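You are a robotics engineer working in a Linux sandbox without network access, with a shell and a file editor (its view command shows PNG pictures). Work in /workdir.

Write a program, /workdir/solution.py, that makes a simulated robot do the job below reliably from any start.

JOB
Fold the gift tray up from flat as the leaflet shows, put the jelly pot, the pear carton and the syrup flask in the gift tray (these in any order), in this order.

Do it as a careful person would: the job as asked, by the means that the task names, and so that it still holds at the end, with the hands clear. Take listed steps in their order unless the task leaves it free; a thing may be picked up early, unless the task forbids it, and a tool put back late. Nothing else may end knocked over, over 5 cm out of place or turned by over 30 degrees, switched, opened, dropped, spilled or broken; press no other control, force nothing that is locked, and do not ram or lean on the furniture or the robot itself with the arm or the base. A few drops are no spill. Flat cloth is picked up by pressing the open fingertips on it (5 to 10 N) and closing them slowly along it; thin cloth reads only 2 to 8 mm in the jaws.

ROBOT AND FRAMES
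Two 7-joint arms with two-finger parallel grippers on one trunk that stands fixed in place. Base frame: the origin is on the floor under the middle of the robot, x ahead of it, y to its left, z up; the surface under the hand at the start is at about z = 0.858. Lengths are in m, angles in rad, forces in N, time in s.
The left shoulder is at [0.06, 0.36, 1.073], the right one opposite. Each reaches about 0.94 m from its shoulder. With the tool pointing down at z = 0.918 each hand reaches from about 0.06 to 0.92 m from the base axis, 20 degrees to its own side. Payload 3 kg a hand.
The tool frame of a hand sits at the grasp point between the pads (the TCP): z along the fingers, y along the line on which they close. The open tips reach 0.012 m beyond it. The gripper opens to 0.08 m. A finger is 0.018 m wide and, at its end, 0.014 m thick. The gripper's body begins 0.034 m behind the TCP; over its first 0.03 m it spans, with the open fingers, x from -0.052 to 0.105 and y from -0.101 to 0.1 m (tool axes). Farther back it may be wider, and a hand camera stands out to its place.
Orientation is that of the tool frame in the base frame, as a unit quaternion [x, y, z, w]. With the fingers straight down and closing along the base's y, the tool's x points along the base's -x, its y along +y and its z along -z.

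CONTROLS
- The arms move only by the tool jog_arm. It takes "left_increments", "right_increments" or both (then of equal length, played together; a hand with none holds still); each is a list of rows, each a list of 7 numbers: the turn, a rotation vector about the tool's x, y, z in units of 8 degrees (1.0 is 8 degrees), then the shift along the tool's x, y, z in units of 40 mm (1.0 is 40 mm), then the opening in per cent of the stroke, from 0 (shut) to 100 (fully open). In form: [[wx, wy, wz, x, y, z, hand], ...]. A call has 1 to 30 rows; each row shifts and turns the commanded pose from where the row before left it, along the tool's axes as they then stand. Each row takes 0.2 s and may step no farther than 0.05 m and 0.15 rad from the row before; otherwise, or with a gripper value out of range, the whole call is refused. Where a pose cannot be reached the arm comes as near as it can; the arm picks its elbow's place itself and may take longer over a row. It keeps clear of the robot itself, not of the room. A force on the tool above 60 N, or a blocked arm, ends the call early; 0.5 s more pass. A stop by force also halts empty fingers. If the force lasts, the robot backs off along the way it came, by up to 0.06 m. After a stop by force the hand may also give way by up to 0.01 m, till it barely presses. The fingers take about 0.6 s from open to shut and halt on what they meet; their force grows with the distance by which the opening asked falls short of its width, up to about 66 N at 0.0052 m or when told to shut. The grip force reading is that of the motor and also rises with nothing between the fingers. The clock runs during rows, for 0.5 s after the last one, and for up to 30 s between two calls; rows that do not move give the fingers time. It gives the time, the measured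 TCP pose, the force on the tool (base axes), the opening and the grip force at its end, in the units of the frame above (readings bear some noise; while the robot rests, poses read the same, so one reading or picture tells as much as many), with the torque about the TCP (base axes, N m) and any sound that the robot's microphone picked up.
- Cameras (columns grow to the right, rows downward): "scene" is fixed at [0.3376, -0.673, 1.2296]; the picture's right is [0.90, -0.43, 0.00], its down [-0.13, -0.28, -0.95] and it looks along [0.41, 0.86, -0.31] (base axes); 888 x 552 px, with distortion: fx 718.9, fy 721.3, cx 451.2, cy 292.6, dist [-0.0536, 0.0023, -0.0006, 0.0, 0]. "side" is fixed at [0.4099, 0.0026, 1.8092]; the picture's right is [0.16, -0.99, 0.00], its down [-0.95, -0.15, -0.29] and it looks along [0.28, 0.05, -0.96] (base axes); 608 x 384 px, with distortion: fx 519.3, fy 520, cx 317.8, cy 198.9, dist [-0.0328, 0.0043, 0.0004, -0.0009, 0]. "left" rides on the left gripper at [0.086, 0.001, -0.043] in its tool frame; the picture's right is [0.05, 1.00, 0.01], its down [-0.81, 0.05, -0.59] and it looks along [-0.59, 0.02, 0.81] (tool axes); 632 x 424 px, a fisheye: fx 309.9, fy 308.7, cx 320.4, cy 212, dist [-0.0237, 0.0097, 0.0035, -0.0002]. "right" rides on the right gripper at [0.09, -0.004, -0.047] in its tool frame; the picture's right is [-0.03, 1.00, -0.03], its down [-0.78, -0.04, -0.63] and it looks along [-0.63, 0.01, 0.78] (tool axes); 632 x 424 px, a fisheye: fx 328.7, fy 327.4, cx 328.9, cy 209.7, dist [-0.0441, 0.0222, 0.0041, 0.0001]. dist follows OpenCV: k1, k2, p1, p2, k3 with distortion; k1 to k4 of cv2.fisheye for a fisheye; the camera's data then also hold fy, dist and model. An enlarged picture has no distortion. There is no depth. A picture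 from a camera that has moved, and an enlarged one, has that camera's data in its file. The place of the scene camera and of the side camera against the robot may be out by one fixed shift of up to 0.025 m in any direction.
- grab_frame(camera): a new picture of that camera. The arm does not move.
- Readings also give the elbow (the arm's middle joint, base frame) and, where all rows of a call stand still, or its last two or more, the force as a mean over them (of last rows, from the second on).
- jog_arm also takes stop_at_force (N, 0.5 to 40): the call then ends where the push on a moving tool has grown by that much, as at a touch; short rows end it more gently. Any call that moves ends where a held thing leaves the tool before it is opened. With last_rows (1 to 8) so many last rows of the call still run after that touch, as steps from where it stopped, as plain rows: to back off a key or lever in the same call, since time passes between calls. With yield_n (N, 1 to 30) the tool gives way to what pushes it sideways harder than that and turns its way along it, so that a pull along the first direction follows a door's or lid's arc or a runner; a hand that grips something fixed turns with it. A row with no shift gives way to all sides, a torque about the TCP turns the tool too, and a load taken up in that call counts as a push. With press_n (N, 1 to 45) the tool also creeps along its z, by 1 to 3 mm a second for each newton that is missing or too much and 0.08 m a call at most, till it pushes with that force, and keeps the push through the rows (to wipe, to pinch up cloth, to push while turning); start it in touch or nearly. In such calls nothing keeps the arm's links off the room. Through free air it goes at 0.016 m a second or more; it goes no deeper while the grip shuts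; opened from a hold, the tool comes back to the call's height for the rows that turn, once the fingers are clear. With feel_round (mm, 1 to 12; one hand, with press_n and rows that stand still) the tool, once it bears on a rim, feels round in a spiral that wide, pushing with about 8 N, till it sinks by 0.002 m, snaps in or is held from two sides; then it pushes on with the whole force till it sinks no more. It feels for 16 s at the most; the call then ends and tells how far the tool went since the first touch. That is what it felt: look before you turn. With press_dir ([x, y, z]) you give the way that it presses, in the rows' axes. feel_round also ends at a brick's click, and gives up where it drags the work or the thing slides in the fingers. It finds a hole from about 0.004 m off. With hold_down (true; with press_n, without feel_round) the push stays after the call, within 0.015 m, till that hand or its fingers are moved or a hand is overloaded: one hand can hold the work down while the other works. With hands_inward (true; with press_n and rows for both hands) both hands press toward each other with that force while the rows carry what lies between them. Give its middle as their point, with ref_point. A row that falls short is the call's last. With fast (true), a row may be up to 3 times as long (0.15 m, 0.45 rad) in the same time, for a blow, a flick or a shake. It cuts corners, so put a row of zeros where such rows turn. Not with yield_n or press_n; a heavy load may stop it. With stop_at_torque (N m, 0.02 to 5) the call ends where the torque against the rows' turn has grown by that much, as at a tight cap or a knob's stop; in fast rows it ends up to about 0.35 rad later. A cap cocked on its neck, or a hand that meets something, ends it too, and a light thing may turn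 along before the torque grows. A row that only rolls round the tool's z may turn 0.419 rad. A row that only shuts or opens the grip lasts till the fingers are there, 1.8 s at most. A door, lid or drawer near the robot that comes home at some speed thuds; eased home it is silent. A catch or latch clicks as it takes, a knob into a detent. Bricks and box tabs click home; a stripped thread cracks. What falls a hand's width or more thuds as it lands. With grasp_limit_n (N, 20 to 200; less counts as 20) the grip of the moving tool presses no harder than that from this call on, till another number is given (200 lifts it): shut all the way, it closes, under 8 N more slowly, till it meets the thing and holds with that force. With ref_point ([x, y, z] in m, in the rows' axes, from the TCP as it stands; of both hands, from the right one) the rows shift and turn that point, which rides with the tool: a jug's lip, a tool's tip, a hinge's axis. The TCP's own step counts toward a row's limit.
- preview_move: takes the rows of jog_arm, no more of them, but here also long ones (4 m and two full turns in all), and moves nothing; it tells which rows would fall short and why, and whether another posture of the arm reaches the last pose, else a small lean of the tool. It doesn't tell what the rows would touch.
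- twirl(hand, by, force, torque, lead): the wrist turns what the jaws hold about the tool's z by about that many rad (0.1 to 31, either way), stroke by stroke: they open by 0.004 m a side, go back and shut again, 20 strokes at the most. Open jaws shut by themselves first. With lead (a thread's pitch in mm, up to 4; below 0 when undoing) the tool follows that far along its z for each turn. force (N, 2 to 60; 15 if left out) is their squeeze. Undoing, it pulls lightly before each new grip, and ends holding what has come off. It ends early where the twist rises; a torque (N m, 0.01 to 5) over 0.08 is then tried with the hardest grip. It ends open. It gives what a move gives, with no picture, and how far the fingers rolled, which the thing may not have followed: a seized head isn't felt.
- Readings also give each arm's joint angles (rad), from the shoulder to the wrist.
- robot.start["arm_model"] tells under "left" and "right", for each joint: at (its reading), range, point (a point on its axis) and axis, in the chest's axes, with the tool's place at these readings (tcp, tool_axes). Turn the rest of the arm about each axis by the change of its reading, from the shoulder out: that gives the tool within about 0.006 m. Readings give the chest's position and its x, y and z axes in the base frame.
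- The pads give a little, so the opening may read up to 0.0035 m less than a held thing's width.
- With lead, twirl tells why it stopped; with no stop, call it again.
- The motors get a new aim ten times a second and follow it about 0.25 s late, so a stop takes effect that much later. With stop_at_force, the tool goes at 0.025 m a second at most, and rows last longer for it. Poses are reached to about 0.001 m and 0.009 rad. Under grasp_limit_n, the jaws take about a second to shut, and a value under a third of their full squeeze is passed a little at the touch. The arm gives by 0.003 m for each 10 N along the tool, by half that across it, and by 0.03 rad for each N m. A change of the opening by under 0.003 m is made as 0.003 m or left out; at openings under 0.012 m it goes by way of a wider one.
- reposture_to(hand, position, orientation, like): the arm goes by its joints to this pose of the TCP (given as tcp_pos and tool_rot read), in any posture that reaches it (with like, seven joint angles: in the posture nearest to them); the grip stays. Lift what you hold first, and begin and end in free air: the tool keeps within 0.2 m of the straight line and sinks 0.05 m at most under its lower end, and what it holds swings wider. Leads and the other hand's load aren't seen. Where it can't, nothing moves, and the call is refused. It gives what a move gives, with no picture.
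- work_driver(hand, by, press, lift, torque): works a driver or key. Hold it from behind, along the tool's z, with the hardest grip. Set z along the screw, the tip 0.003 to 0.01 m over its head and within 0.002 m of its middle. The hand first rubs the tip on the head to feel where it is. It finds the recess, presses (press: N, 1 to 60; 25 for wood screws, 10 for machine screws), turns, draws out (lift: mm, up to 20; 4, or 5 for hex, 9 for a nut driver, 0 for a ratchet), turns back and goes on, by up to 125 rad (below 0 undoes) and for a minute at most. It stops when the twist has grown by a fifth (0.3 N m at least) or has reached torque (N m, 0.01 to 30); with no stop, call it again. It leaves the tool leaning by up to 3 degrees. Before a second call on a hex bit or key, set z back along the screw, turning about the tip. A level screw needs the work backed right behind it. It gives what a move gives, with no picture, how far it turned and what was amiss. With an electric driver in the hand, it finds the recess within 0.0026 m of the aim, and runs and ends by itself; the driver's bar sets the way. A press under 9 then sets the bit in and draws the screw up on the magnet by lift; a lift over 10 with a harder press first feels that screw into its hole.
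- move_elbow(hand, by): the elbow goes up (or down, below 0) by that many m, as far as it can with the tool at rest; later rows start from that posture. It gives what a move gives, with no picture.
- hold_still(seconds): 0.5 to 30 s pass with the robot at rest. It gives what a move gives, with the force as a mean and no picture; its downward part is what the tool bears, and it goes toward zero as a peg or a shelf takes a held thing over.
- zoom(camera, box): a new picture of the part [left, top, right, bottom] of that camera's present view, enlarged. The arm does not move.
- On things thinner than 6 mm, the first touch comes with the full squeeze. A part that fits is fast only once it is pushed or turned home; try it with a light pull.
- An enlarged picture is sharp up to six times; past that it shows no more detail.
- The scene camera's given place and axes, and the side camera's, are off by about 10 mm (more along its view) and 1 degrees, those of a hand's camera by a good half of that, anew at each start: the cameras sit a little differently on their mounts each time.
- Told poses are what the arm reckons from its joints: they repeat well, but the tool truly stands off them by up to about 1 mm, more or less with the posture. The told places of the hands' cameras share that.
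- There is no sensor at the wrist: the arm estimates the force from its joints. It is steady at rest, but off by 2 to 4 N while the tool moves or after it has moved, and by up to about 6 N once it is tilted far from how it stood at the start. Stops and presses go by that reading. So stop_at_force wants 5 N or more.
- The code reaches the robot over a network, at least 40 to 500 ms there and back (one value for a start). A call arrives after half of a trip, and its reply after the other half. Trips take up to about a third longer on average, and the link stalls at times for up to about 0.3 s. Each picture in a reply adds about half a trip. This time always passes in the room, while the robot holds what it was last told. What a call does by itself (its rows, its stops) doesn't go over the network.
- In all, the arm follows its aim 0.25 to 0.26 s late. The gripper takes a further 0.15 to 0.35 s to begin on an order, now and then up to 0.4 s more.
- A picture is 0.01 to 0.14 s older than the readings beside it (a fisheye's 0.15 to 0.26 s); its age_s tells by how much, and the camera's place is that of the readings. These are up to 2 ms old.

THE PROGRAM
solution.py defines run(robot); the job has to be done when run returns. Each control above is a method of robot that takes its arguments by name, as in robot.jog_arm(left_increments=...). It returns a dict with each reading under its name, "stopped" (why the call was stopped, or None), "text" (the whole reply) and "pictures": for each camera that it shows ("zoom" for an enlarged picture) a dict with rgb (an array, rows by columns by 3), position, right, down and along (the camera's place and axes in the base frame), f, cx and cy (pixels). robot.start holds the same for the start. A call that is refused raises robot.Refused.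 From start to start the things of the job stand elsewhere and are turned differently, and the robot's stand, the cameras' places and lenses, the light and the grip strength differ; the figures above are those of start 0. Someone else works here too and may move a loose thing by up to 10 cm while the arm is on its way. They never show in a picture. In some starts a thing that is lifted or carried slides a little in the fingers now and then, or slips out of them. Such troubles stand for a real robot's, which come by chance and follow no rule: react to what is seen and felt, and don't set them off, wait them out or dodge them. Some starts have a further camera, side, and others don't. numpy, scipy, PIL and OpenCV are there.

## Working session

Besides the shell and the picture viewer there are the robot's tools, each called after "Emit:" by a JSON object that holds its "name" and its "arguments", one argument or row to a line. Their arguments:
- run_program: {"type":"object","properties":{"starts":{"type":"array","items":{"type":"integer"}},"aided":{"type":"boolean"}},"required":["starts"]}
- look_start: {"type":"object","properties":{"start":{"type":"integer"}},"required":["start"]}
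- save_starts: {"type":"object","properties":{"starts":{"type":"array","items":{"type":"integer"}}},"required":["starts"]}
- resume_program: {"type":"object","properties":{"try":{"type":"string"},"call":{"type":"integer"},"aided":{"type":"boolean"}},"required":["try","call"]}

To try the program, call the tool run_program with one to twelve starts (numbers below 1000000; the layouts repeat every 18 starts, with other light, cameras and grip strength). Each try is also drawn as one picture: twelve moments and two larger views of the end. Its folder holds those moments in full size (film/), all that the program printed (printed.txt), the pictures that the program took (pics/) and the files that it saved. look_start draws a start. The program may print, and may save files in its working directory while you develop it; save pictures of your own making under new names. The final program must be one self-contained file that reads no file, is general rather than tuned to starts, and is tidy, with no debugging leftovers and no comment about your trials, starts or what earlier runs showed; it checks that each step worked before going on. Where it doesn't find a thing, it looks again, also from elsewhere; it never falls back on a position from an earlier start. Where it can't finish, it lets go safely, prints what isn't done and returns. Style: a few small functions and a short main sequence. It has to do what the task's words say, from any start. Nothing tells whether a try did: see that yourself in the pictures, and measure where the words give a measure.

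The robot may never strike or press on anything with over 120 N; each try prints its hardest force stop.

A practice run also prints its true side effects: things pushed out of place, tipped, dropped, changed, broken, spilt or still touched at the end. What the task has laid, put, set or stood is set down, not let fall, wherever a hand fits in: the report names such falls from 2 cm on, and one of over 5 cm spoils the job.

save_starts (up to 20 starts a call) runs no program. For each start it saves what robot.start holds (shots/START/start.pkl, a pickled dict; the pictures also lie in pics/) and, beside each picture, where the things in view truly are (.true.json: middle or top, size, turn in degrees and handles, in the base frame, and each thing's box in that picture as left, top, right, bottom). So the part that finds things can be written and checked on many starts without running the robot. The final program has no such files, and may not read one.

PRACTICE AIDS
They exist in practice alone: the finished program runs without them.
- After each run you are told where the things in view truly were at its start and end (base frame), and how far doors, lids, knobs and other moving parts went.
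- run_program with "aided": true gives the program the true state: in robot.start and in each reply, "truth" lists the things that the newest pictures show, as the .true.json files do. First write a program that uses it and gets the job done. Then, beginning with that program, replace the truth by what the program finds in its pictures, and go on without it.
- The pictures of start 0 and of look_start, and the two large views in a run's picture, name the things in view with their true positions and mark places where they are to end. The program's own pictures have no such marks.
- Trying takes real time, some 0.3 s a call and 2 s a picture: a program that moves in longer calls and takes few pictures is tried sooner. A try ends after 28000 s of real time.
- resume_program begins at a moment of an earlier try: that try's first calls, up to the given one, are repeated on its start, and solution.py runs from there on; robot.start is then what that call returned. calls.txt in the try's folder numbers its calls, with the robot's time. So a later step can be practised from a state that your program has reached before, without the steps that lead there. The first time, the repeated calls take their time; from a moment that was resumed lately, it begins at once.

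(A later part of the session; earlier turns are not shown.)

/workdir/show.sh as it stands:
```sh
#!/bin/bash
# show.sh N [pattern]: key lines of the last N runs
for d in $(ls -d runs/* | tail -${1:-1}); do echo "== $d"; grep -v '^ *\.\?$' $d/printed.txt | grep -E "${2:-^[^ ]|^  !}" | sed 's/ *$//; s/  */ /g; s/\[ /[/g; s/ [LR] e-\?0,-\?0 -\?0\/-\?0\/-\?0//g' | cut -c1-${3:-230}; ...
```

```bash
cd /workdir && cat src/f_fill.py
```

```text
# ---------------------------------------------------------------- filling the tray

SPOTS = [(64, 22), (-64, 22), (0, -22)]     # as (u, v), in the order in which they are filled
SEEN, CLEARLY_SEEN = .205, .25              # scores of a gift's fit
HAND_BOXES = [((-30, -101, -300), (30, 101, -34)), ((-52, -45, -300), (105, 45, -30))]
Grip = namedtuple("Grip", "yaw tilt depth play")
Move = namedtuple("Move", "cost gift grip placed final obstacles")


def hull(gift):
    """Points round a gift, ring by ring from its base to its top."""
    base, R = frame(gift[1:])
    ring = np.column_stack([*cos_sin(np.arange(0, 360, 15)), np.zeros(24)])
    ring *= gift.length / 2 if gift.kind.profile else [gift.length / 2, gift.width / 2, 0] / abs(ring).max(1, keepdims=True)
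    return np.concatenate([ring * girth(gift.kind, t) + t * gift.height * UP for t in np.linspace(0, 1, 11)]) @ R.T + base


def in_tray(tray, gift):
    return not gift.pitch and (abs(tray.local(hull(gift))[:, :2]) < [HALF_U, HALF_V + 3]).all()


def waiting(tray, gifts):
    return [gift for gift in gifts.values() if not gift.pitch and not in_tray(tray, gift)]


def all_but(gift, tray, table, gifts):
    """Points on everything that is in the way while that gift is moved."""
    others = [hull(each) for each in gifts.values() if each is not gift]
    return np.concatenate([edges(tray)[0], table.clutter + 60 * UP, table.clutter + 120 * UP, *others])


def between(tray, table):
    return (table.board + tray.at(-HALF_U, 0, 0)) / 2


def places_near(point, reach, spacing=6):
    ticks = np.arange(-reach, reach + 1, spacing)
    return np.array(list(product(ticks, ticks))) + point[:2]


def span(gift, grip):
    """How wide the gift is between the pads."""
    if gift.kind.profile:
        return gift.length * girth(gift.kind, 1 - (grip.depth - TIP) / gift.height)
    return np.abs(cos_sin(grip.yaw - gift.yaw)) @ [gift.width, gift.length]


def around(gift, grip, lift=0):
    """The right hand round the gift, a little open. Round one that lies it keeps a bit over the axis."""
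    base, R = frame(gift[1:])
    p = base + (gift.height + TIP - grip.depth) * R[:, 2] + (lift + gift.pitch / 30) * UP
    return Pose(p, down(grip.yaw, grip.tilt), min(span(gift, grip) + grip.play, STROKE))


def hand_room(pose, points):
    """How far the hand keeps from those points."""
    local = (points - pose.p) @ pose.R
    fingers = (-12, -pose.gap / 2 - 20, -34), (12, pose.gap / 2 + 20, TIP)
    return min(np.maximum(low - local, local - high).max(1).min() for low, high in [fingers, *HAND_BOXES])


def room_round(gift, obstacles):
    return distance.cdist(hull(gift)[:None if gift.pitch else 24, :2], obstacles[:, :2]).min()


def bearing(point):
    return np.degrees(np.arctan2(point[1] - SHOULDER["right"][1], point[0] - SHOULDER["right"][0]))


def grip_worth(gift, grip, obstacles):
    """Room and reach to spare, as far as they count; a straight wrist is preferred."""
    pose = around(gift, grip)
    twist = grip.yaw - bearing(pose.p)
    reach = slack("right", pose.p + 75 * UP, pose.R)
    return min(hand_room(pose, obstacles), 3 * reach, 100 + twist, 160 - twist, 15) - abs(twist) / 60


def plan_move(tray, gift, spot, obstacles):
    """The easiest way to take a gift and stand it near a spot in the tray."""
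    obstacles = obstacles[distance.cdist(obstacles, [gift[1:4], tray.at(0, 0, 0)]).min(1) < 260]
    yaws = np.arange(-105, 170, 15) if gift.kind.profile else gift.yaw % 90 + np.arange(-180, 91, 90)
    moves = []
    for tilt, depth in product((0, 12, 25), (24, 17)):
        ease, grip = max((grip_worth(gift, grip, obstacles) - (span(gift, grip) > gift.width + 8), grip)
                         for grip in (Grip(yaw, tilt, depth, 26) for yaw in yaws))
        for du, share, yaw in product((-6, 0, 6), (0, .5, 1), tray.yaw + np.arange(-90, 136, 45 if gift.kind.profile else 90)):
            placed = Gift(gift.kind, *tray.at(spot[0] + du, spot[1] * share, CARD), gift.yaw + yaw - grip.yaw, *gift[5:])
            final = grip._replace(yaw=yaw, play=12)
            eases = ease, grip_worth(placed, final, obstacles), min(room_round(placed, obstacles), 18) - 3
            worth = min(eases) + sum(eases) / 5 + depth / 2 - tilt / 5 - abs(du) / 50 + share
            moves.append(Move(np.exp(-worth / 4), gift, grip, placed, final, obstacles))
    return min(moves, key=lambda move: move.cost)


def plan_order(tray, table, gifts):
    """The first move of the order that is easiest as a whole."""
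    taken = [gift[1:4] for gift in gifts.values()]
    spot, moves = max(SPOTS, key=lambda uv: min(distance.cdist([tray.at(*uv, 0)], taken).min(), 50)), []
    for gift in waiting(tray, gifts):
        move = plan_move(tray, gift, spot, all_but(gift, tray, table, gifts))
        after = {**gifts, gift.kind.name: move.placed}
        moves.append(move._replace(cost=move.cost + (plan_order(tray, table, after).cost if waiting(tray, after) else 0)))
    return min(moves, key=lambda move: move.cost)


def tipped(gift, pitch):
    """A fallen gift on its way up, and the slanting grip on its top that swings round with it."""
    return gift._replace(pitch=pitch), Grip(gift.yaw, 42 - pitch, 20, 14)


def plan_rescue(tray, table, gift, obstacles):
    """The easiest way to take a fallen gift by its middle and lay it where the hand can tip it up.

    It is laid askew to the arm, since the wrist would otherwise have to bend through straight.
    """
    obstacles, moves = obstacles[np.linalg.norm(obstacles - between(tray, table), axis=1) < 420], []
    for (x, y), twist, flip in product(places_near(between(tray, table), 180, 30), (-70, -45, 45, 70, 95), (0, 180)):
        laid = Gift(gift.kind, x, y, tray.z, bearing([x, y]) + twist, *gift[5:])
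        room = clearances(table.room, Tray(x, y, laid.yaw, 0), list(product((-35, 35), (-100, -40, 40, 100)))).min()
        if x > 430 and room > -10 and tray.local(laid[1:4])[0] < -HALF_U:
            grip, final = (Grip((g.yaw + flip + 120) % 360 - 120, 0, g.height / 2 + TIP, play) for g, play in ((gift, 26), (laid, 7)))
            eases = [grip_worth(*hold, obstacles) for hold in ((gift, grip), (laid, final), tipped(laid, 90), tipped(laid, 0))]
            eases += [min(room, room_round(laid, obstacles) - 10, 15), 4 if flip else 15]
            moves.append(Move(np.exp(-np.array(eases) / 4).sum(), gift, grip, laid, final, obstacles))
    if not moves:
        raise Trouble("there is no room to stand it up")
    return min(moves, key=lambda move: move.cost)


def next_move(tray, table, gifts):
    """A fallen gift comes first, unless the hand does not get at it while others still wait."""
    for gift in gifts.values():
        if gift.pitch:
            move = plan_rescue(tray, table, gift, all_but(gift, tray, table, gifts))
            if move.cost < 1 or not waiting(tray, gifts):
                return move
    return plan_order(tray, table, gifts)


def nip(rig, pose, width):
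    """Close on a soft thing with a few newtons, trying a millimetre narrower each time.

    Jaws that are kept from the opening asked squeeze too hard. But a small change is made as a
    step of 3 mm, which can end on the thing while the opening asked is still clear of it.
    """
    gap = width + 4
    for _ in range(10):
        rig.go({"right": [pose, pose._replace(gap=gap + 2)]}, grasp_limit_n=200)
        rig.go({"right": [pose._replace(gap=max(rig.pose("right").gap - 2.2, 0))] * 2})
        gap = rig.pose("right").gap
        if rig.reply["right_grasp_force"] > 3.5:
            return


def holding(rig):
    return rig.pose("right").gap > 12 and rig.reply["right_grasp_force"] > 1


def look_closely(rig, gift, grip):
    """Find the gift again from just over it; in doubt, also from higher up on either side."""
    views, over = [], around(gift, grip)._replace(gap=STROKE)
    for aside in (0, 70, -70):
        p = np.r_[(over.p + aside * over.R[:, 1])[:2], hull(gift)[:, 2].max() + 75 + abs(aside)]
        rig.rise(p[2])
        rig.hover({"right": over._replace(p=p)}, rig.aim["right"].p[2], 0)
        views.append(rig.view("right"))
        seen, score = find_gift(views, gift.kind, places_near(gift[1:3], 60, 4), [gift.foot] * 2, gift[6:], gift.pitch, [gift.yaw] * 2)
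        if score > SEEN:
            break
    return gift._replace(x=seen.x, y=seen.y)


def close_on(rig, gift, grip):
    """Grip the gift that is between the jaws: glass firmly, card gently."""
    if gift.kind.profile:
        rig.go({"right": [around(gift, grip)._replace(gap=0)] * 3}, grasp_limit_n=45)
    else:
        nip(rig, around(gift, grip), span(gift, grip))
    if not holding(rig) or abs(rig.pose("right").gap - span(gift, grip)) > 7:
        raise Trouble("it is not between the fingers")


def take(rig, gift, grip):
    """Make sure that the gift is still there, and grip it. Returns it as seen."""
    seen = look_closely(rig, gift, grip)
    if np.hypot(seen.x - gift.x, seen.y - gift.y) > (20 if gift.pitch else 8):
        raise Trouble("it is no longer where it was")
    rig.hover({"right": around(seen, grip)}, rig.aim["right"].p[2], 50)
    if rig.go({"right": [around(seen, grip)]}, step=5, stop_at_force=7):
        raise Trouble("the hand met something")
    close_on(rig, seen, grip)
    return seen


def way_over(gift, grip, placed, final, obstacles):
    """The way up from the gift and over to its new place, no higher than what lies between calls for."""
    line = np.linspace(gift[1:3], placed[1:3], 30)
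    aside = distance.cdist(obstacles[:, :2], line).min(1)
    *spread, tall = np.ptp(hull(gift), axis=0)
    foot = max(obstacles[aside < max(spread), 2].max(initial=gift.foot) + 30,
               obstacles[aside < 130, 2].max(initial=0) + 20 - tall + 2 * grip.tilt)
    halfway = gift._replace(x=line[15, 0], y=line[15, 1]), grip._replace(yaw=(grip.yaw + final.yaw) / 2)
    way = [around(gift, grip, 10), *(around(g, how, foot - g.foot) for g, how in ((gift, grip), halfway, (placed, final)))]
    return [above("right", pose, pose.p[2]) for pose in way]


def carry(rig, way, step=25, **options):
    touched = rig.go({"right": [pose._replace(gap=rig.aim["right"].gap) for pose in way]}, step, carrying=True, **options)
    if not holding(rig):
        raise Trouble("it has slipped out")
    return touched


def set_down(rig, placed, grip):
    """Lower the gift until it is felt to stand where it should, then open the hand."""
    carry(rig, [around(placed, grip, 72)])
    rig.settle("right")
    touched = carry(rig, [around(placed, grip, -22)], step=5, stop_at_force=6)
    if not touched or rig.pose("right").p[2] > around(placed, grip, 30).p[2]:
        raise Trouble("it does not come to stand")
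    rig.go({"right": [rig.aim["right"]._replace(gap=around(placed, grip).gap)] * 3})


def move_gift(rig, tray, gift, grip, placed, final, obstacles):
    """Take a gift to the tray, on which the left camera keeps an eye. If that fails, put it back."""
    rig.go({"left": [Pose(tray.at(330, 0, 240), across(tray, 1), STROKE)]})
    gift = take(rig, gift, grip)
    way = way_over(gift, grip, placed, final, obstacles)
    try:
        carry(rig, way)
        now = read_tray([rig.view("left")], tray)
        if np.hypot(now.x - tray.x, now.y - tray.y) > 14:
            raise Trouble("the tray is no longer where it was")
        set_down(rig, placed, final)
    except Trouble:
        if holding(rig):
            carry(rig, [above("right", rig.pose("right"), way[2].p[2]), way[2], way[1]])
            set_down(rig, gift, grip)
        raise


def tip_up(rig, gift):
    """With the jaws still round the lying gift, so that it cannot roll off, shift to its top and stand it up."""
    rig.go({"right": [around(*tipped(gift, 90))._replace(gap=rig.aim["right"].gap)]}, step=8)
    close_on(rig, *tipped(gift, 90))
    carry(rig, [around(*tipped(gift, pitch), 4) for pitch in range(90, -1, -6)], step=10)
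    set_down(rig, *tipped(gift, 0))


def look_round(rig, tray, point, height, yaws):
    """Views of the tray with the left camera and of that point with the right one, from three sides each."""
    def over(hand, aim, yaw):
        return above(hand, Pose(aim - 30 * turn(UP, yaw)[:, 0], down(yaw), 0), tray.z + height)[:2]

    middle = tray.at(max(30, tray.local(point)[0] + 300), 0, 0)
    return zip(*[rig.look({"left": over("left", middle, .75 * yaw - 35), "right": over("right", point, yaw)}) for yaw in yaws])


def first_look(rig, tray, table):
    """The tray as it stands now, with views of it and of the board; if need be, from higher up."""
    for height, yaws in (265, (90, 0, -80)), (330, (-50, 30, 100)):
        inner, outer = look_round(rig, tray, table.board, height, yaws)
        seen = read_tray(inner, tray)
        if contrast(inner, seen, 2)[0] > .2:
            return seen, inner, outer
    raise Trouble("the tray is not to be seen")


def postures(kind, size):
    """The ways in which a gift can come to rest, as size and pitch: a box has two kinds of side to lie on."""
    return [(size, 0), (size, 90)] + ([((size[1], size[0], size[2]), 90)] if size and not kind.profile else [])


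def survey(rig, tray, table, sizes):
    """Look in the tray and on the board. What does not show clearly is sought from elsewhere, standing or fallen."""
    def best(least):
        return {gift.kind.name: gift for gift, score in sorted(found, key=lambda pair: pair[1]) if score > least}

    (tray, inner, outer), found = first_look(rig, tray, table), []
    for kind in KINDS:
        size = sizes.get(kind.name)
        found.append(find_gift(outer, kind, places_near(table.board, 210), (tray.z + (0 if size else 9), tray.z + 13), size))
        if size:
            found.append(find_gift(inner, kind, places_near(tray.at(0, 0, 0), 120), (tray.z, tray.z + 6), size))
    for point in between(tray, table), np.r_[460, table.board[1:]]:
        doubtful = [kind for kind in KINDS if kind.name not in best(CLEARLY_SEEN)]
        if doubtful:
            inner, outer = look_round(rig, tray, point, 310, (-60, 20, 100))
            found += [find_gift(inner + outer, kind, places_near(point, 300), (tray.z, tray.z + 13), *posture)
                      for kind in doubtful for posture in postures(kind, sizes.get(kind.name))]
    return tray, best(SEEN)


def fill_tray(rig, tray, table):
    """With the tray in the right arm's reach, bring over one gift after the other, and look anew after each."""
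    if tray.y > 200:
        tray = slide_tray(rig, tray, Tray(*tray.at(180 - tray.y, 0, 0)[:2], tray.yaw, tray.z, tray.folds))
    sizes = {}
    for rounds_left in range(12, -1, -1):
        tray, gifts = survey(rig, tray, table, sizes)
        sizes = {**{name: gift[6:] for name, gift in gifts.items()}, **sizes}
        done = [name for name, gift in gifts.items() if in_tray(tray, gift)]
        if len(done) == len(gifts) or not rounds_left:
            break
        try:
            move = next_move(tray, table, gifts)
            move_gift(rig, tray, *move[1:])
            # A fallen gift that had to be taken the wrong way round is only turned for now.
            if move.gift.pitch and abs(move.final.yaw - move.placed.yaw) < 90:
                tip_up(rig, move.placed)
        except Trouble as trouble:
            print(f"Moving a gift broke off: {trouble}")
            let_go(rig)
    if len(done) < len(KINDS):
        raise Trouble("not seen standing in it: " + ", ".join(kind.name for kind in KINDS if kind.name not in done))
```

```bash
cd /workdir && cat src/*.py > solution.py && python3 -c "import solution" && python3 -m pyflakes solution.py 2>/dev/null; wc solution.py; ls; ls runs 2>/dev/null | tail -5; cat brief.sh; cat dev/t5.py | head -80
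```

```text
 1270  8329 61825 solution.py
brief.sh
det.sh
dev
ends.sh
fl.sh
l2.sh
last.sh
mont.py
pics
pics.sh
runs
shots
show.sh
solution.py
src
start0
v
134_start2
134_start7
135_start13
135_start2
135_start7
#!/bin/bash
./show.sh $1 '^[^ ]|^  !' ${2:-150} | python3 -c "
import sys,re
out=[];sc={}
def flush():
    global sc
    if sc: print('   ',' | '.join(k+' '+','.join(v) for k,v in sc.items()))
    sc={}
for l in sys.stdin:
    l=l.rstrip(); w=l.split()
    if len(w)>2 and w[1]=='gift':
        e=[int(x) for x in re.search(r'\[(.*)\]',l)[1].split()]; d=max(abs(e[0]),abs(e[1]))
        sc.setdefault(w[3],[]).append(('('+w[5][1:]+')') if d>25 else w[5][1:]+('' if d<=3 and abs(e[3])<=5 else str(e))); continue
    flush()
    if len(w)>1 and w[1] in('find','slid','calib','survey'): continue
    if len(w)>2 and w[2]=='err':
        e=max(abs(float(x)) for x in re.search(r'\[(.*?)\]',l)[1].split()); print(w[0],w[1][:6]+('' if e<1.8 else '!%.1f'%e),end='; '); continue
    l=l.replace('heard: click, click','CLICK').replace('(the readings are from after the stop)','').replace('out of reach, approached as far as the arm can','OOR').replace('; the commanded pose is now the measured one','')
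    print(l,end='; ' if len(w)>1 and (w[1] in ('took','recheck','place') or 'CLICK' in l) else '\n')
flush()
"

import time
STAGE='fold'
def logged(spy):
    g=globals(); LOG=[]
    def keep(tag,views,*extra):
        LOG.append((tag,spy.n,[(v.hand,{k:(cv2.imencode('.png',np.asarray(x))[1] if k=='rgb' else x) for k,x in v.lens.items()}) for v in views],dict(spy.T),{h:m.copy() for h,m in spy.rig.mounts.items()},extra))
        pickle.dump(LOG,open('log.pkl','wb'))
    def true():
        try: return brief(spy.tray())
        except Exception as e: return '?'
    def wrap(name,after):
        f=g[name]
        def w(*a,**k):
            t=time.process_time(); r=f(*a,**k); after(r,time.process_time()-t,*a,**k); return r
        w.__name__=name; g[name]=w
    tt=lambda t:(t.x,t.y,t.yaw,t.z,t.folds)
    last={}
    def a1(r,dt,views,tray,creases=()):
        if last.get('n')!=spy.n: keep('read',views,tt(tray),list(creases))
        last.update(n=spy.n,views=views)
        if len(views)==1: print(spy.n,' recheck %.1f %.1f c%.2f'%(r.x-tray.x,r.y-tray.y,contrast(views,r,2)[0]))
    wrap('read_tray',a1)
    def told(r,name):
        q=spy.tray(); print(spy.n,name,'err',np.array([r.x-q.x,r.y-q.y,r.yaw-q.yaw]),'c%.2f'%contrast(last['views'],r,2)[0],true()); print('        read',brief(r)); print('  gap',name,*min(spy.log),'| L',min(x[4] for x in spy.log),max(x[4] for x in spy.log),'R',min(x[5] for x in spy.log),max(x[5] for x in spy.log)); spy.log.clear()
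    wrap('try_step',lambda r,dt,rig,tray,step,*a:told(r,step.__name__))
    wrap('slide_tray',lambda r,dt,*a:told(r,'slide_tray'))
    wrap('survey',lambda r,dt,*a:told(r[0],'survey'))
    def a2(r,dt,rig):
        keep('find',r[1]); print(spy.n,'find',brief(r[0])); print('   true',true())
    wrap('find_blank',a2)
    wrap('choose_place',lambda r,dt,*a:print(spy.n,'place',brief(r).split(' z')[0]))
    wrap('slide_blank',lambda r,dt,*a:print(spy.n,'slid z %.1f'%r,true()))
    wrap('calibrate',lambda r,dt,*a:print(spy.n,'calib',brief(r[0]),r[1],'true',true(),*spy.rig.mounts.values()))
    def a3(r,dt,views,kind,places,feet,size=None,pitch=0,yaws=0):
        if len(views)==1 or (kind is KINDS[0] and len(views)==3) or (len(views)>3 and not pitch): keep('gift',views,kind.name,places.mean(0),feet,size,pitch)
        g,sc=r; q=spy.T[kind.name]; d=np.array([g.x,g.y,g.foot,g.foot+g.height,g.length])-1000*np.array([*q['centre'][:2],*q['foot_top_z'],q['size'][0]])
        print(spy.n,' gift',kind.name,len(views),'%.2f'%sc,d.round().astype(int),'' if kind.profile else 'y%.0f'%((g.yaw-q['yaw']+90)%180-90),'P%d yaw%.0f tilt%d'%(pitch,g.yaw%360,q['tilt']) if pitch or q['tilt']>5 else '')
    wrap('find_gift',a3)
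    wrap('take',lambda r,dt,rig,gift,grip,**k:print(spy.n,'took',gift.kind.name,np.array(grip),'gap %.1f/%.1f'%(rig.pose('right').gap,span(gift,grip)),rig.reply['right_grasp_force']))
    wrap('set_down',lambda r,dt,rig,g,grip:print(spy.n,'set',rig.pose('right').p-around(g,grip).p,rig.force('right')))
    wrap('press_home',lambda r,dt,rig,t,s,p,f:p==13 or print(spy.n,'press',p,rig.clicks,'z%.1f'%(t.local(rig.pose(HAND[s]).p)[2]-TIP),'g%.1f'%rig.pose(HAND[s]).gap,rig.reply[HAND[s]+'_grasp_force']))
    wrap('take_places',lambda r,dt,rig,t,w,st,hold,f:print(' hold',spy.n,f,rig.aim[other(w)].p-hold.p,rig.force(other(w))))
    return keep,wrap
real_run=run
def run(robot):
    spy=Spy(robot); keep,wrap=logged(spy); R=Rig
    def mk(r): spy.rig=R(r); return spy.rig
    globals()['Rig']=mk; st={}
    wrap('bring_blank',lambda r,*a:st.update(table=r[1]))
    def folded(r,*a):
        print('FOLDED',spy.n); pickle.dump((vars(r),tuple(st['table']),spy.rig.mounts),open('state.pkl','wb'))
    wrap('fold_tray',folded)
    try: real_run(spy)
    finally: print(' '*3000+'.')
```

Emit:
{"name": "run_program", "arguments": {
  "starts": [43,44,45,46,47,48]
}}

```text
start 43: the program ran to its end; ended at 732 s after 408 calls; force stops 0; side effects: none; picture: runs/136_start43/film.png
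truly, at the start (base frame, m): gift tray middle [0.604, 0.211, 0.867], turned 82.0 degrees; jelly pot middle [0.517, -0.115, 0.908], turned -81.0 degrees; gift tray inside top [0.6, 0.212, 0.869], turned 82.0 degrees; pear carton middle [0.618, -0.134, 0.919], turned 126.0 degrees; syrup flask middle [0.692, -0.144, 0.941], turned 20.0 degrees; gift tray right back ear middle [0.534, 0.361, 0.867], turned to 0.0 degrees (shut 90.0, open 0.0); gift tray back wall middle [0.514, 0.223, 0.867], turned to 0.0 degrees (shut 90.0, open 0.0); hazelnut cup middle [0.541, -0.269, 0.903], turned -106.0 degrees; gift tray right outer wall middle [0.623, 0.347, 0.867], turned to 0.0 degrees (shut 90.0, open 0.0); gift tray right wall top middle [0.626, 0.374, 0.867], turned to 0.0 degrees (shut 90.0, open 0.0); gift tray right board middle [0.612, -0.121, 0.871], turned -98.0 degrees; gift tray right inner wall middle [0.63, 0.401, 0.867], turned to 0.0 degrees (shut 90.0, open 0.0); gift tray leaflet middle [0.878, -0.067, 0.998], turned -92.0 degrees; juice glass middle [0.604, 0.546, 0.908], turned 88.0 degrees; gift tray right front ear middle [0.711, 0.337, 0.867], turned to 0.0 degrees (shut 90.0, open 0.0); gift tray left back ear middle [0.497, 0.085, 0.867], turned to 0.0 degrees (shut 90.0, open 0.0)
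truly, at the end (base frame, m): gift tray middle [0.478, 0.181, 0.867], turned 81.0 degrees; jelly pot middle [0.467, 0.116, 0.9], turned 15.0 degrees; gift tray inside top [0.474, 0.182, 0.869], turned 81.0 degrees; pear carton middle [0.456, 0.184, 0.911], turned -99.0 degrees; syrup flask middle [0.507, 0.24, 0.933], turned 41.0 degrees; gift tray right wall top middle [0.496, 0.29, 0.915], turned to 89.4 degrees (shut 90.0, open 0.0); gift tray right inner wall middle [0.496, 0.286, 0.892], turned to 89.7 degrees (shut 90.0, open 0.0); gift tray right outer wall middle [0.497, 0.293, 0.891], turned to 89.4 degrees (shut 90.0, open 0.0); gift tray right back ear middle [0.459, 0.296, 0.89], turned to 89.6 degrees (shut 90.0, open 0.0); gift tray right front ear middle [0.533, 0.284, 0.89], turned to 89.6 degrees (shut 90.0, open 0.0); gift tray back wall middle [0.413, 0.192, 0.891], turned to 89.9 degrees (shut 90.0, open 0.0); gift tray front wall middle [0.544, 0.17, 0.891], turned to 89.4 degrees (shut 90.0, open 0.0); gift tray right board middle [0.612, -0.121, 0.871], turned -98.0 degrees; gift tray left wall top middle [0.461, 0.072, 0.915], turned to 87.2 degrees (shut 90.0, open 0.0); gift tray left inner wall middle [0.461, 0.076, 0.892], turned to 91.9 degrees (shut 90.0, open 0.0); gift tray left outer wall middle [0.46, 0.069, 0.891], turned to 89.4 degrees (shut 90.0, open 0.0)
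truly, parts that move: gift tray right back ear turns from 90 (shut) to 0 (open) degrees: 0 at the start, -78.9 to 160.7 on the way, 89.6 at the end; gift tray back wall turns from 90 (shut) to 0 (open) degrees: 0 at the start, -0.1 to 162 on the way, 89.9 at the end; gift tray right outer wall turns from 90 (shut) to 0 (open) degrees: 0 at the start, -0.1 to 90.6 on the way, 89.4 at the end; gift tray right wall top turns from 90 (shut) to 0 (open) degrees: 0 at the start, 0 to 90.9 on the way, 89.4 at the end; gift tray right inner wall turns from 90 (shut) to 0 (open) degrees: 0 at the start, 0 to 132.7 on the way, 89.7 at the end; gift tray right front ear turns from 90 (shut) to 0 (open) degrees: 0 at the start, -75.9 to 155 on the way, 89.6 at the end; gift tray left back ear turns from 90 (shut) to 0 (open) degrees: 0 at the start, -78.9 to 160.4 on the way, 89.6 at the end; gift tray left inner wall turns from 90 (shut) to 0 (open) degrees: 0 at the start, 0 to 135.8 on the way, 91.9 at the end
The tray is folded, and the three gifts stand in it.

start 44: the program ran to its end; ended at 889 s after 449 calls; force stops 0; side effects: none; picture: runs/136_start44/film.png
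truly, at the start (base frame, m): gift tray middle [0.597, 0.071, 0.866], turned 116.0 degrees; jelly pot middle [0.643, -0.24, 0.912], turned -103.0 degrees; gift tray inside top [0.593, 0.069, 0.867], turned 116.0 degrees; pear carton middle [0.558, -0.201, 0.921], turned 34.0 degrees; syrup flask middle [0.484, -0.155, 0.941], turned -6.0 degrees; gift tray right wall top middle [0.525, 0.219, 0.866], turned to 0.0 degrees (shut 90.0, open 0.0); gift tray right outer wall middle [0.537, 0.195, 0.866], turned to 0.0 degrees (shut 90.0, open 0.0); gift tray right inner wall middle [0.514, 0.243, 0.866], turned to 0.0 degrees (shut 90.0, open 0.0); gift tray right back ear middle [0.456, 0.157, 0.866], turned to 0.0 degrees (shut 90.0, open 0.0); gift tray right front ear middle [0.617, 0.235, 0.866], turned to 0.0 degrees (shut 90.0, open 0.0); gift tray back wall middle [0.515, 0.031, 0.866], turned to 0.0 degrees (shut 90.0, open 0.0); gift tray front wall middle [0.679, 0.11, 0.866], turned to 0.0 degrees (shut 90.0, open 0.0); hazelnut cup middle [0.523, -0.354, 0.902], turned -110.0 degrees; gift tray right board middle [0.561, -0.196, 0.871], turned 65.0 degrees; gift tray leaflet middle [0.88, -0.208, 0.997], turned -102.0 degrees; juice glass middle [0.717, 0.424, 0.907], turned 77.0 degrees
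truly, at the end (base frame, m): gift tray middle [0.48, 0.183, 0.866], turned 80.0 degrees; jelly pot middle [0.643, -0.24, 0.912], turned -103.0 degrees; gift tray inside top [0.476, 0.183, 0.867], turned 80.0 degrees; pear carton middle [0.558, -0.201, 0.921], turned 34.0 degrees; syrup flask middle [0.484, -0.155, 0.941], turned -6.0 degrees; gift tray right wall top middle [0.499, 0.291, 0.914], turned to 89.3 degrees (shut 90.0, open 0.0); gift tray right outer wall middle [0.5, 0.294, 0.89], turned to 89.4 degrees (shut 90.0, open 0.0); gift tray right back ear middle [0.462, 0.297, 0.889], turned to 89.6 degrees (shut 90.0, open 0.0); gift tray back wall middle [0.415, 0.194, 0.89], turned to 89.9 degrees (shut 90.0, open 0.0); gift tray front wall middle [0.546, 0.171, 0.89], turned to 89.4 degrees (shut 90.0, open 0.0); gift tray right board middle [0.561, -0.196, 0.871], turned 65.0 degrees; gift tray left wall top middle [0.462, 0.074, 0.914], turned to 87.4 degrees (shut 90.0, open 0.0); gift tray left inner wall middle [0.462, 0.078, 0.891], turned to 91.8 degrees (shut 90.0, open 0.0); hazelnut cup middle [0.523, -0.354, 0.902], turned -110.0 degrees; gift tray left outer wall middle [0.461, 0.071, 0.89], turned to 89.4 degrees (shut 90.0, open 0.0); gift tray left back ear middle [0.425, 0.08, 0.889], turned to 89.6 degrees (shut 90.0, open 0.0)
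truly, parts that move: gift tray right wall top turns from 90 (shut) to 0 (open) degrees: 0 at the start, 0 to 90.8 on the way, 89.3 at the end; gift tray right outer wall turns from 90 (shut) to 0 (open) degrees: 0 at the start, -0.1 to 90.6 on the way, 89.4 at the end; gift tray right inner wall turns from 90 (shut) to 0 (open) degrees: 0 at the start, 0 to 124 on the way, 89.9 at the end; gift tray right back ear turns from 90 (shut) to 0 (open) degrees: 0 at the start, -78.9 to 155 on the way, 89.6 at the end; gift tray right front ear turns from 90 (shut) to 0 (open) degrees: 0 at the start, -73.1 to 154 on the way, 89.6 at the end; gift tray back wall turns from 90 (shut) to 0 (open) degrees: 0 at the start, -0.1 to 161.5 on the way, 89.9 at the end; gift tray front wall turns from 90 (shut) to 0 (open) degrees: 0 at the start, -0.1 to 159.3 on the way, 89.4 at the end; gift tray left back ear turns from 90 (shut) to 0 (open) degrees: 0 at the start, -78.9 to 154.7 on the way, 89.6 at the end
Moving a gift broke off: a pose is out of reach
Moving a gift broke off: a pose is out of reach
Moving a gift broke off: a pose is out of reach
Moving a gift broke off: a pose is out of reach
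Moving a gift broke off: a pose is out of reach
Moving a gift broke off: a pose is out of reach
Moving a gift broke off: a pose is out of reach
Moving a gift broke off: a pose is out of reach
Moving a gift broke off: a pose is out of reach
Moving a gift broke off: a pose is out of reach
Moving a gift broke off: a pose is out of reach
Moving a gift broke off: a pose is out of reach
The tray is folded, but not filled: not seen standing in it: jelly pot, pear carton, syrup flask.

start 45: the program ran to its end; ended at 691 s after 368 calls; force stops 0; side effects: none; picture: runs/136_start45/film.png
truly, at the start (base frame, m): gift tray middle [0.541, 0.284, 0.863], turned -134.0 degrees; jelly pot middle [0.532, -0.036, 0.903], turned -59.0 degrees; gift tray inside top [0.544, 0.281, 0.865], turned -134.0 degrees; pear carton middle [0.611, -0.022, 0.915], turned 34.0 degrees; syrup flask middle [0.713, 0.005, 0.942], turned 120.0 degrees; gift tray left front ear middle [0.573, 0.446, 0.863], turned to 0.0 degrees (shut 90.0, open 0.0); juice glass middle [0.514, 0.66, 0.904], turned 95.0 degrees; gift tray front wall middle [0.475, 0.346, 0.863], turned to 0.0 degrees (shut 90.0, open 0.0); hazelnut cup middle [0.548, -0.21, 0.899], turned -136.0 degrees; gift tray left outer wall middle [0.636, 0.383, 0.863], turned to 0.0 degrees (shut 90.0, open 0.0); gift tray left wall top middle [0.655, 0.403, 0.863], turned to 0.0 degrees (shut 90.0, open 0.0); gift tray left inner wall middle [0.673, 0.422, 0.863], turned to 0.0 degrees (shut 90.0, open 0.0); gift tray right board middle [0.621, -0.014, 0.867], turned -81.0 degrees; orange half middle [0.628, 0.676, 0.894], turned 95.0 degrees; juice glass middle [0.504, 0.76, 0.904], turned 95.0 degrees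; oat cup middle [0.575, -0.346, 0.899], turned -102.0 degrees
truly, at the end (base frame, m): gift tray middle [0.463, 0.184, 0.863], turned -102.0 degrees; jelly pot middle [0.448, 0.12, 0.894], turned -11.0 degrees; gift tray inside top [0.467, 0.183, 0.865], turned -102.0 degrees; pear carton middle [0.473, 0.24, 0.906], turned 78.0 degrees; syrup flask middle [0.437, 0.18, 0.934], turned 123.0 degrees; gift tray left wall top middle [0.486, 0.292, 0.911], turned to 89.8 degrees (shut 90.0, open 0.0); gift tray left outer wall middle [0.486, 0.295, 0.887], turned to 89.4 degrees (shut 90.0, open 0.0); gift tray left inner wall middle [0.485, 0.288, 0.888], turned to 89.3 degrees (shut 90.0, open 0.0); gift tray right wall top middle [0.441, 0.076, 0.911], turned to 88.7 degrees (shut 90.0, open 0.0); gift tray left front ear middle [0.449, 0.299, 0.886], turned to 89.6 degrees (shut 90.0, open 0.0); gift tray left back ear middle [0.522, 0.284, 0.886], turned to 89.6 degrees (shut 90.0, open 0.0); gift tray right back ear middle [0.477, 0.069, 0.886], turned to 89.6 degrees (shut 90.0, open 0.0); gift tray right outer wall middle [0.44, 0.073, 0.887], turned to 89.4 degrees (shut 90.0, open 0.0); gift tray right inner wall middle [0.441, 0.08, 0.888], turned to 90.5 degrees (shut 90.0, open 0.0); gift tray right board middle [0.621, -0.014, 0.867], turned -81.0 degrees; gift tray front wall middle [0.398, 0.198, 0.887], turned to 89.8 degrees (shut 90.0, open 0.0)
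truly, parts that move: gift tray left front ear turns from 90 (shut) to 0 (open) degrees: 0 at the start, -78.9 to 157.4 on the way, 89.6 at the end; gift tray front wall turns from 90 (shut) to 0 (open) degrees: 0 at the start, -0.1 to 162 on the way, 89.8 at the end; gift tray left outer wall turns from 90 (shut) to 0 (open) degrees: 0 at the start, -0.1 to 90.5 on the way, 89.4 at the end; gift tray left wall top turns from 90 (shut) to 0 (open) degrees: 0 at the start, 0 to 91.4 on the way, 89.8 at the end; gift tray left inner wall turns from 90 (shut) to 0 (open) degrees: 0 at the start, 0 to 128.4 on the way, 89.3 at the end; gift tray right inner wall turns from 90 (shut) to 0 (open) degrees: 0 at the start, 0 to 136.9 on the way, 90.5 at the end; gift tray right back ear turns from 90 (shut) to 0 (open) degrees: 0 at the start, -66.8 to 153.8 on the way, 89.6 at the end; gift tray right wall top turns from 90 (shut) to 0 (open) degrees: 0 at the start, 0 to 90.1 on the way, 88.7 at the end
The tray is folded, and the three gifts stand in it.

start 46: the program ran to its end; ended at 701 s after 371 calls; force stops 0; side effects: none; picture: runs/136_start46/film.png
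truly, at the start (base frame, m): gift tray middle [0.682, 0.187, 0.858], turned -47.0 degrees; jelly pot middle [0.66, -0.145, 0.899], turned 43.0 degrees; gift tray inside top [0.685, 0.19, 0.86], turned -47.0 degrees; pear carton middle [0.743, -0.127, 0.909], turned 28.0 degrees; syrup flask middle [0.815, -0.097, 0.936], turned -27.0 degrees; gift tray left front ear middle [0.521, 0.228, 0.858], turned to 0.0 degrees (shut 90.0, open 0.0); gift tray left inner wall middle [0.551, 0.327, 0.858], turned to 0.0 degrees (shut 90.0, open 0.0); gift tray left wall top middle [0.569, 0.308, 0.858], turned to 0.0 degrees (shut 90.0, open 0.0); gift tray left outer wall middle [0.588, 0.288, 0.858], turned to 0.0 degrees (shut 90.0, open 0.0); gift tray front wall middle [0.615, 0.125, 0.858], turned to 0.0 degrees (shut 90.0, open 0.0); gift tray left back ear middle [0.652, 0.35, 0.858], turned to 0.0 degrees (shut 90.0, open 0.0); juice glass middle [0.581, 0.504, 0.899], turned 97.0 degrees; oat cup middle [0.721, -0.519, 0.894], turned -62.0 degrees; hazelnut cup middle [0.644, -0.336, 0.894], turned -71.0 degrees; gift tray back wall middle [0.748, 0.249, 0.858], turned to 0.0 degrees (shut 90.0, open 0.0)
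truly, at the end (base frame, m): gift tray middle [0.519, 0.183, 0.858], turned -88.0 degrees; jelly pot middle [0.523, 0.118, 0.89], turned 123.0 degrees; gift tray inside top [0.523, 0.183, 0.86], turned -88.0 degrees; pear carton middle [0.519, 0.239, 0.9], turned 92.0 degrees; syrup flask middle [0.499, 0.176, 0.927], turned 5.0 degrees; gift tray left wall top middle [0.516, 0.293, 0.906], turned to 89.1 degrees (shut 90.0, open 0.0); gift tray left inner wall middle [0.516, 0.289, 0.883], turned to 90.0 degrees (shut 90.0, open 0.0); gift tray left outer wall middle [0.516, 0.296, 0.882], turned to 89.4 degrees (shut 90.0, open 0.0); gift tray left back ear middle [0.553, 0.294, 0.881], turned to 89.6 degrees (shut 90.0, open 0.0); gift tray left front ear middle [0.479, 0.292, 0.881], turned to 89.6 degrees (shut 90.0, open 0.0); gift tray back wall middle [0.586, 0.185, 0.882], turned to 89.4 degrees (shut 90.0, open 0.0); gift tray front wall middle [0.453, 0.181, 0.882], turned to 89.4 degrees (shut 90.0, open 0.0); gift tray right board middle [0.733, -0.128, 0.863], turned -73.0 degrees; gift tray right wall top middle [0.523, 0.072, 0.906], turned to 88.9 degrees (shut 90.0, open 0.0); gift tray right inner wall middle [0.523, 0.076, 0.883], turned to 90.3 degrees (shut 90.0, open 0.0); gift tray right outer wall middle [0.523, 0.069, 0.882], turned to 89.4 degrees (shut 90.0, open 0.0)
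truly, parts that move: gift tray left front ear turns from 90 (shut) to 0 (open) degrees: 0 at the start, -78.9 to 155.8 on the way, 89.6 at the end; gift tray left inner wall turns from 90 (shut) to 0 (open) degrees: 0 at the start, 0 to 132.6 on the way, 90 at the end; gift tray left wall top turns from 90 (shut) to 0 (open) degrees: 0 at the start, 0 to 90.7 on the way, 89.1 at the end; gift tray left outer wall turns from 90 (shut) to 0 (open) degrees: 0 at the start, -0.1 to 90.6 on the way, 89.4 at the end; gift tray front wall turns from 90 (shut) to 0 (open) degrees: 0 at the start, -0.1 to 161.5 on the way, 89.4 at the end; gift tray left back ear turns from 90 (shut) to 0 (open) degrees: 0 at the start, -74.9 to 156 on the way, 89.6 at the end; gift tray back wall turns from 90 (shut) to 0 (open) degrees: 0 at the start, 0 to 159.7 on the way, 89.4 at the end; gift tray right front ear turns from 90 (shut) to 0 (open) degrees: 0 at the start, -78.9 to 158.5 on the way, 89.6 at the end
Moving a gift broke off: stopped in row 4 (right hand): the held thing left the tool; the commanded pose is now the measured one
The tray is folded, and the three gifts stand in it.

start 47: the program ran to its end; ended at 720 s after 372 calls; force stops 0; side effects: none; picture: runs/136_start47/film.png
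truly, at the start (base frame, m): gift tray middle [0.665, 0.236, 0.857], turned -107.0 degrees; jelly pot middle [0.622, -0.131, 0.898], turned -50.0 degrees; gift tray inside top [0.669, 0.235, 0.858], turned -107.0 degrees; pear carton middle [0.719, -0.117, 0.911], turned -85.0 degrees; syrup flask middle [0.811, -0.078, 0.927], turned 36.0 degrees; gift tray front wall middle [0.578, 0.263, 0.857], turned to 0.0 degrees (shut 90.0, open 0.0); gift tray right front ear middle [0.538, 0.129, 0.857], turned to 0.0 degrees (shut 90.0, open 0.0); gift tray left front ear middle [0.621, 0.395, 0.857], turned to 0.0 degrees (shut 90.0, open 0.0); hazelnut cup middle [0.702, -0.277, 0.893], turned -120.0 degrees; gift tray right outer wall middle [0.624, 0.104, 0.857], turned to 0.0 degrees (shut 90.0, open 0.0); gift tray right wall top middle [0.616, 0.078, 0.857], turned to 0.0 degrees (shut 90.0, open 0.0); gift tray right board middle [0.722, -0.11, 0.861], turned -74.0 degrees; gift tray right inner wall middle [0.608, 0.053, 0.857], turned to 0.0 degrees (shut 90.0, open 0.0); gift tray left outer wall middle [0.705, 0.367, 0.857], turned to 0.0 degrees (shut 90.0, open 0.0); gift tray left wall top middle [0.714, 0.393, 0.857], turned to 0.0 degrees (shut 90.0, open 0.0); juice glass middle [0.548, 0.56, 0.898], turned 102.0 degrees
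truly, at the end (base frame, m): gift tray middle [0.511, 0.181, 0.856], turned -91.0 degrees; jelly pot middle [0.511, 0.238, 0.889], turned 24.0 degrees; gift tray inside top [0.515, 0.181, 0.858], turned -91.0 degrees; pear carton middle [0.531, 0.116, 0.903], turned -1.0 degrees; syrup flask middle [0.489, 0.177, 0.918], turned 110.0 degrees; gift tray left wall top middle [0.514, 0.292, 0.905], turned to 88.6 degrees (shut 90.0, open 0.0); gift tray left inner wall middle [0.514, 0.288, 0.881], turned to 90.5 degrees (shut 90.0, open 0.0); gift tray left outer wall middle [0.514, 0.295, 0.881], turned to 89.4 degrees (shut 90.0, open 0.0); gift tray left back ear middle [0.552, 0.291, 0.88], turned to 89.6 degrees (shut 90.0, open 0.0); gift tray left front ear middle [0.477, 0.292, 0.88], turned to 89.6 degrees (shut 90.0, open 0.0); gift tray back wall middle [0.578, 0.18, 0.881], turned to 89.4 degrees (shut 90.0, open 0.0); gift tray front wall middle [0.445, 0.183, 0.881], turned to 89.5 degrees (shut 90.0, open 0.0); gift tray right board middle [0.722, -0.11, 0.861], turned -74.0 degrees; gift tray right wall top middle [0.509, 0.071, 0.905], turned to 87.5 degrees (shut 90.0, open 0.0); gift tray right inner wall middle [0.509, 0.075, 0.881], turned to 91.7 degrees (shut 90.0, open 0.0); gift tray right outer wall middle [0.509, 0.068, 0.881], turned to 89.4 degrees (shut 90.0, open 0.0)
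truly, parts that move: gift tray front wall turns from 90 (shut) to 0 (open) degrees: 0 at the start, -0.1 to 161.9 on the way, 89.5 at the end; gift tray right front ear turns from 90 (shut) to 0 (open) degrees: 0 at the start, -78.9 to 156.9 on the way, 89.6 at the end; gift tray left front ear turns from 90 (shut) to 0 (open) degrees: 0 at the start, -78.9 to 156.8 on the way, 89.6 at the end; gift tray right outer wall turns from 90 (shut) to 0 (open) degrees: 0 at the start, -0.1 to 90.7 on the way, 89.4 at the end; gift tray right wall top turns from 90 (shut) to 0 (open) degrees: 0 at the start, -0.1 to 88.9 on the way, 87.5 at the end; gift tray right inner wall turns from 90 (shut) to 0 (open) degrees: 0 at the start, 0 to 136.1 on the way, 91.7 at the end; gift tray left outer wall turns from 90 (shut) to 0 (open) degrees: 0 at the start, -0.1 to 90.5 on the way, 89.4 at the end; gift tray left wall top turns from 90 (shut) to 0 (open) degrees: 0 at the start, 0 to 90.3 on the way, 88.6 at the end
The tray is folded, and the three gifts stand in it.

start 48: the program ran to its end; ended at 647 s after 362 calls; force stops 0; side effects: none; picture: runs/136_start48/film.png
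truly, at the start (base frame, m): gift tray middle [0.663, 0.2, 0.868], turned 40.0 degrees; jelly pot middle [0.574, -0.048, 0.911], turned -36.0 degrees; gift tray inside top [0.66, 0.203, 0.87], turned 40.0 degrees; pear carton middle [0.656, -0.084, 0.918], turned -5.0 degrees; syrup flask middle [0.737, -0.108, 0.948], turned 45.0 degrees; hazelnut cup middle [0.58, -0.246, 0.904], turned -116.0 degrees; gift tray right board middle [0.662, -0.08, 0.872], turned -107.0 degrees; gift tray left front ear middle [0.615, 0.041, 0.868], turned to 0.0 degrees (shut 90.0, open 0.0); gift tray left back ear middle [0.499, 0.177, 0.868], turned to 0.0 degrees (shut 90.0, open 0.0); gift tray back wall middle [0.604, 0.269, 0.868], turned to 0.0 degrees (shut 90.0, open 0.0); oat cup middle [0.542, -0.37, 0.904], turned -95.0 degrees; muesli bowl middle [0.736, -0.391, 0.896], turned 51.0 degrees; gift tray left inner wall middle [0.517, 0.075, 0.868], turned to 0.0 degrees (shut 90.0, open 0.0); gift tray left wall top middle [0.537, 0.093, 0.868], turned to 0.0 degrees (shut 90.0, open 0.0); gift tray left outer wall middle [0.558, 0.111, 0.868], turned to 0.0 degrees (shut 90.0, open 0.0); gift tray front wall middle [0.722, 0.131, 0.868], turned to 0.0 degrees (shut 90.0, open 0.0)
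truly, at the end (base frame, m): gift tray middle [0.485, 0.181, 0.868], turned 80.0 degrees; jelly pot middle [0.474, 0.115, 0.902], turned 14.0 degrees; gift tray inside top [0.481, 0.182, 0.87], turned 80.0 degrees; pear carton middle [0.495, 0.236, 0.909], turned 80.0 degrees; syrup flask middle [0.463, 0.179, 0.94], turned 65.0 degrees; gift tray right wall top middle [0.503, 0.29, 0.916], turned to 90.3 degrees (shut 90.0, open 0.0); gift tray right inner wall middle [0.503, 0.286, 0.893], turned to 88.9 degrees (shut 90.0, open 0.0); gift tray right outer wall middle [0.504, 0.293, 0.892], turned to 89.4 degrees (shut 90.0, open 0.0); gift tray right back ear middle [0.467, 0.296, 0.891], turned to 89.6 degrees (shut 90.0, open 0.0); gift tray right front ear middle [0.54, 0.284, 0.891], turned to 89.6 degrees (shut 90.0, open 0.0); gift tray right board middle [0.662, -0.08, 0.872], turned -107.0 degrees; gift tray back wall middle [0.419, 0.193, 0.892], turned to 90.0 degrees (shut 90.0, open 0.0); gift tray front wall middle [0.551, 0.17, 0.892], turned to 89.4 degrees (shut 90.0, open 0.0); gift tray left wall top middle [0.466, 0.073, 0.916], turned to 88.4 degrees (shut 90.0, open 0.0); hazelnut cup middle [0.58, -0.246, 0.904], turned -116.0 degrees; gift tray left inner wall middle [0.467, 0.076, 0.893], turned to 90.8 degrees (shut 90.0, open 0.0)
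truly, parts that move: gift tray left front ear turns from 90 (shut) to 0 (open) degrees: 0 at the start, -66.6 to 153.6 on the way, 89.6 at the end; gift tray left back ear turns from 90 (shut) to 0 (open) degrees: 0 at the start, -78.9 to 154.2 on the way, 89.6 at the end; gift tray back wall turns from 90 (shut) to 0 (open) degrees: 0 at the start, -0.1 to 161.4 on the way, 90 at the end; gift tray left inner wall turns from 90 (shut) to 0 (open) degrees: 0 at the start, 0 to 135.3 on the way, 90.8 at the end; gift tray left wall top turns from 90 (shut) to 0 (open) degrees: 0 at the start, 0 to 89.3 on the way, 88.4 at the end; gift tray left outer wall turns from 90 (shut) to 0 (open) degrees: 0 at the start, -0.1 to 90.7 on the way, 89.4 at the end; gift tray front wall turns from 90 (shut) to 0 (open) degrees: 0 at the start, 0 to 159.2 on the way, 89.4 at the end; linen drawer slides from 0 (shut) to 361 (open) mm: 0 at the start, 0 to 0 on the way, 0 at the end
The tray is folded, and the three gifts stand in it.
```

```bash
cd /workdir && ls runs/136_start44; grep -n -i "reach" runs/136_start44/calls.txt | head -5 | cut -c1-400; sed -n 285,325p runs/136_start44/calls.txt | cut -c1-260
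```

```text
calls.txt
film
film.png
pics
printed.txt
solution.py
285 504.4 s jog_arm
286 505.9 s jog_arm
287 507.1 s jog_arm
288 509.0 s jog_arm
289 511.2 s jog_arm
290 511.3 s grab_frame
291 511.5 s grab_frame
292 514.5 s jog_arm
293 520.0 s jog_arm
294 520.1 s grab_frame
295 520.2 s grab_frame
296 523.7 s jog_arm
297 523.7 s grab_frame
298 523.9 s grab_frame
299 526.7 s jog_arm
300 526.8 s grab_frame
301 526.9 s grab_frame
302 536.3 s jog_arm
303 541.5 s jog_arm
304 543.6 s jog_arm
305 546.4 s jog_arm
306 546.5 s grab_frame
307 546.6 s grab_frame
308 547.4 s jog_arm
309 547.5 s grab_frame
310 547.7 s grab_frame
311 554.3 s jog_arm
312 554.4 s grab_frame
313 554.5 s grab_frame
314 568.6 s jog_arm
315 571.2 s jog_arm
316 573.4 s jog_arm
317 576.1 s jog_arm
318 576.2 s grab_frame
319 576.3 s grab_frame
320 577.2 s jog_arm
321 577.3 s grab_frame
322 577.4 s grab_frame
323 584.0 s jog_arm
324 584.1 s grab_frame
325 584.2 s grab_frame
```

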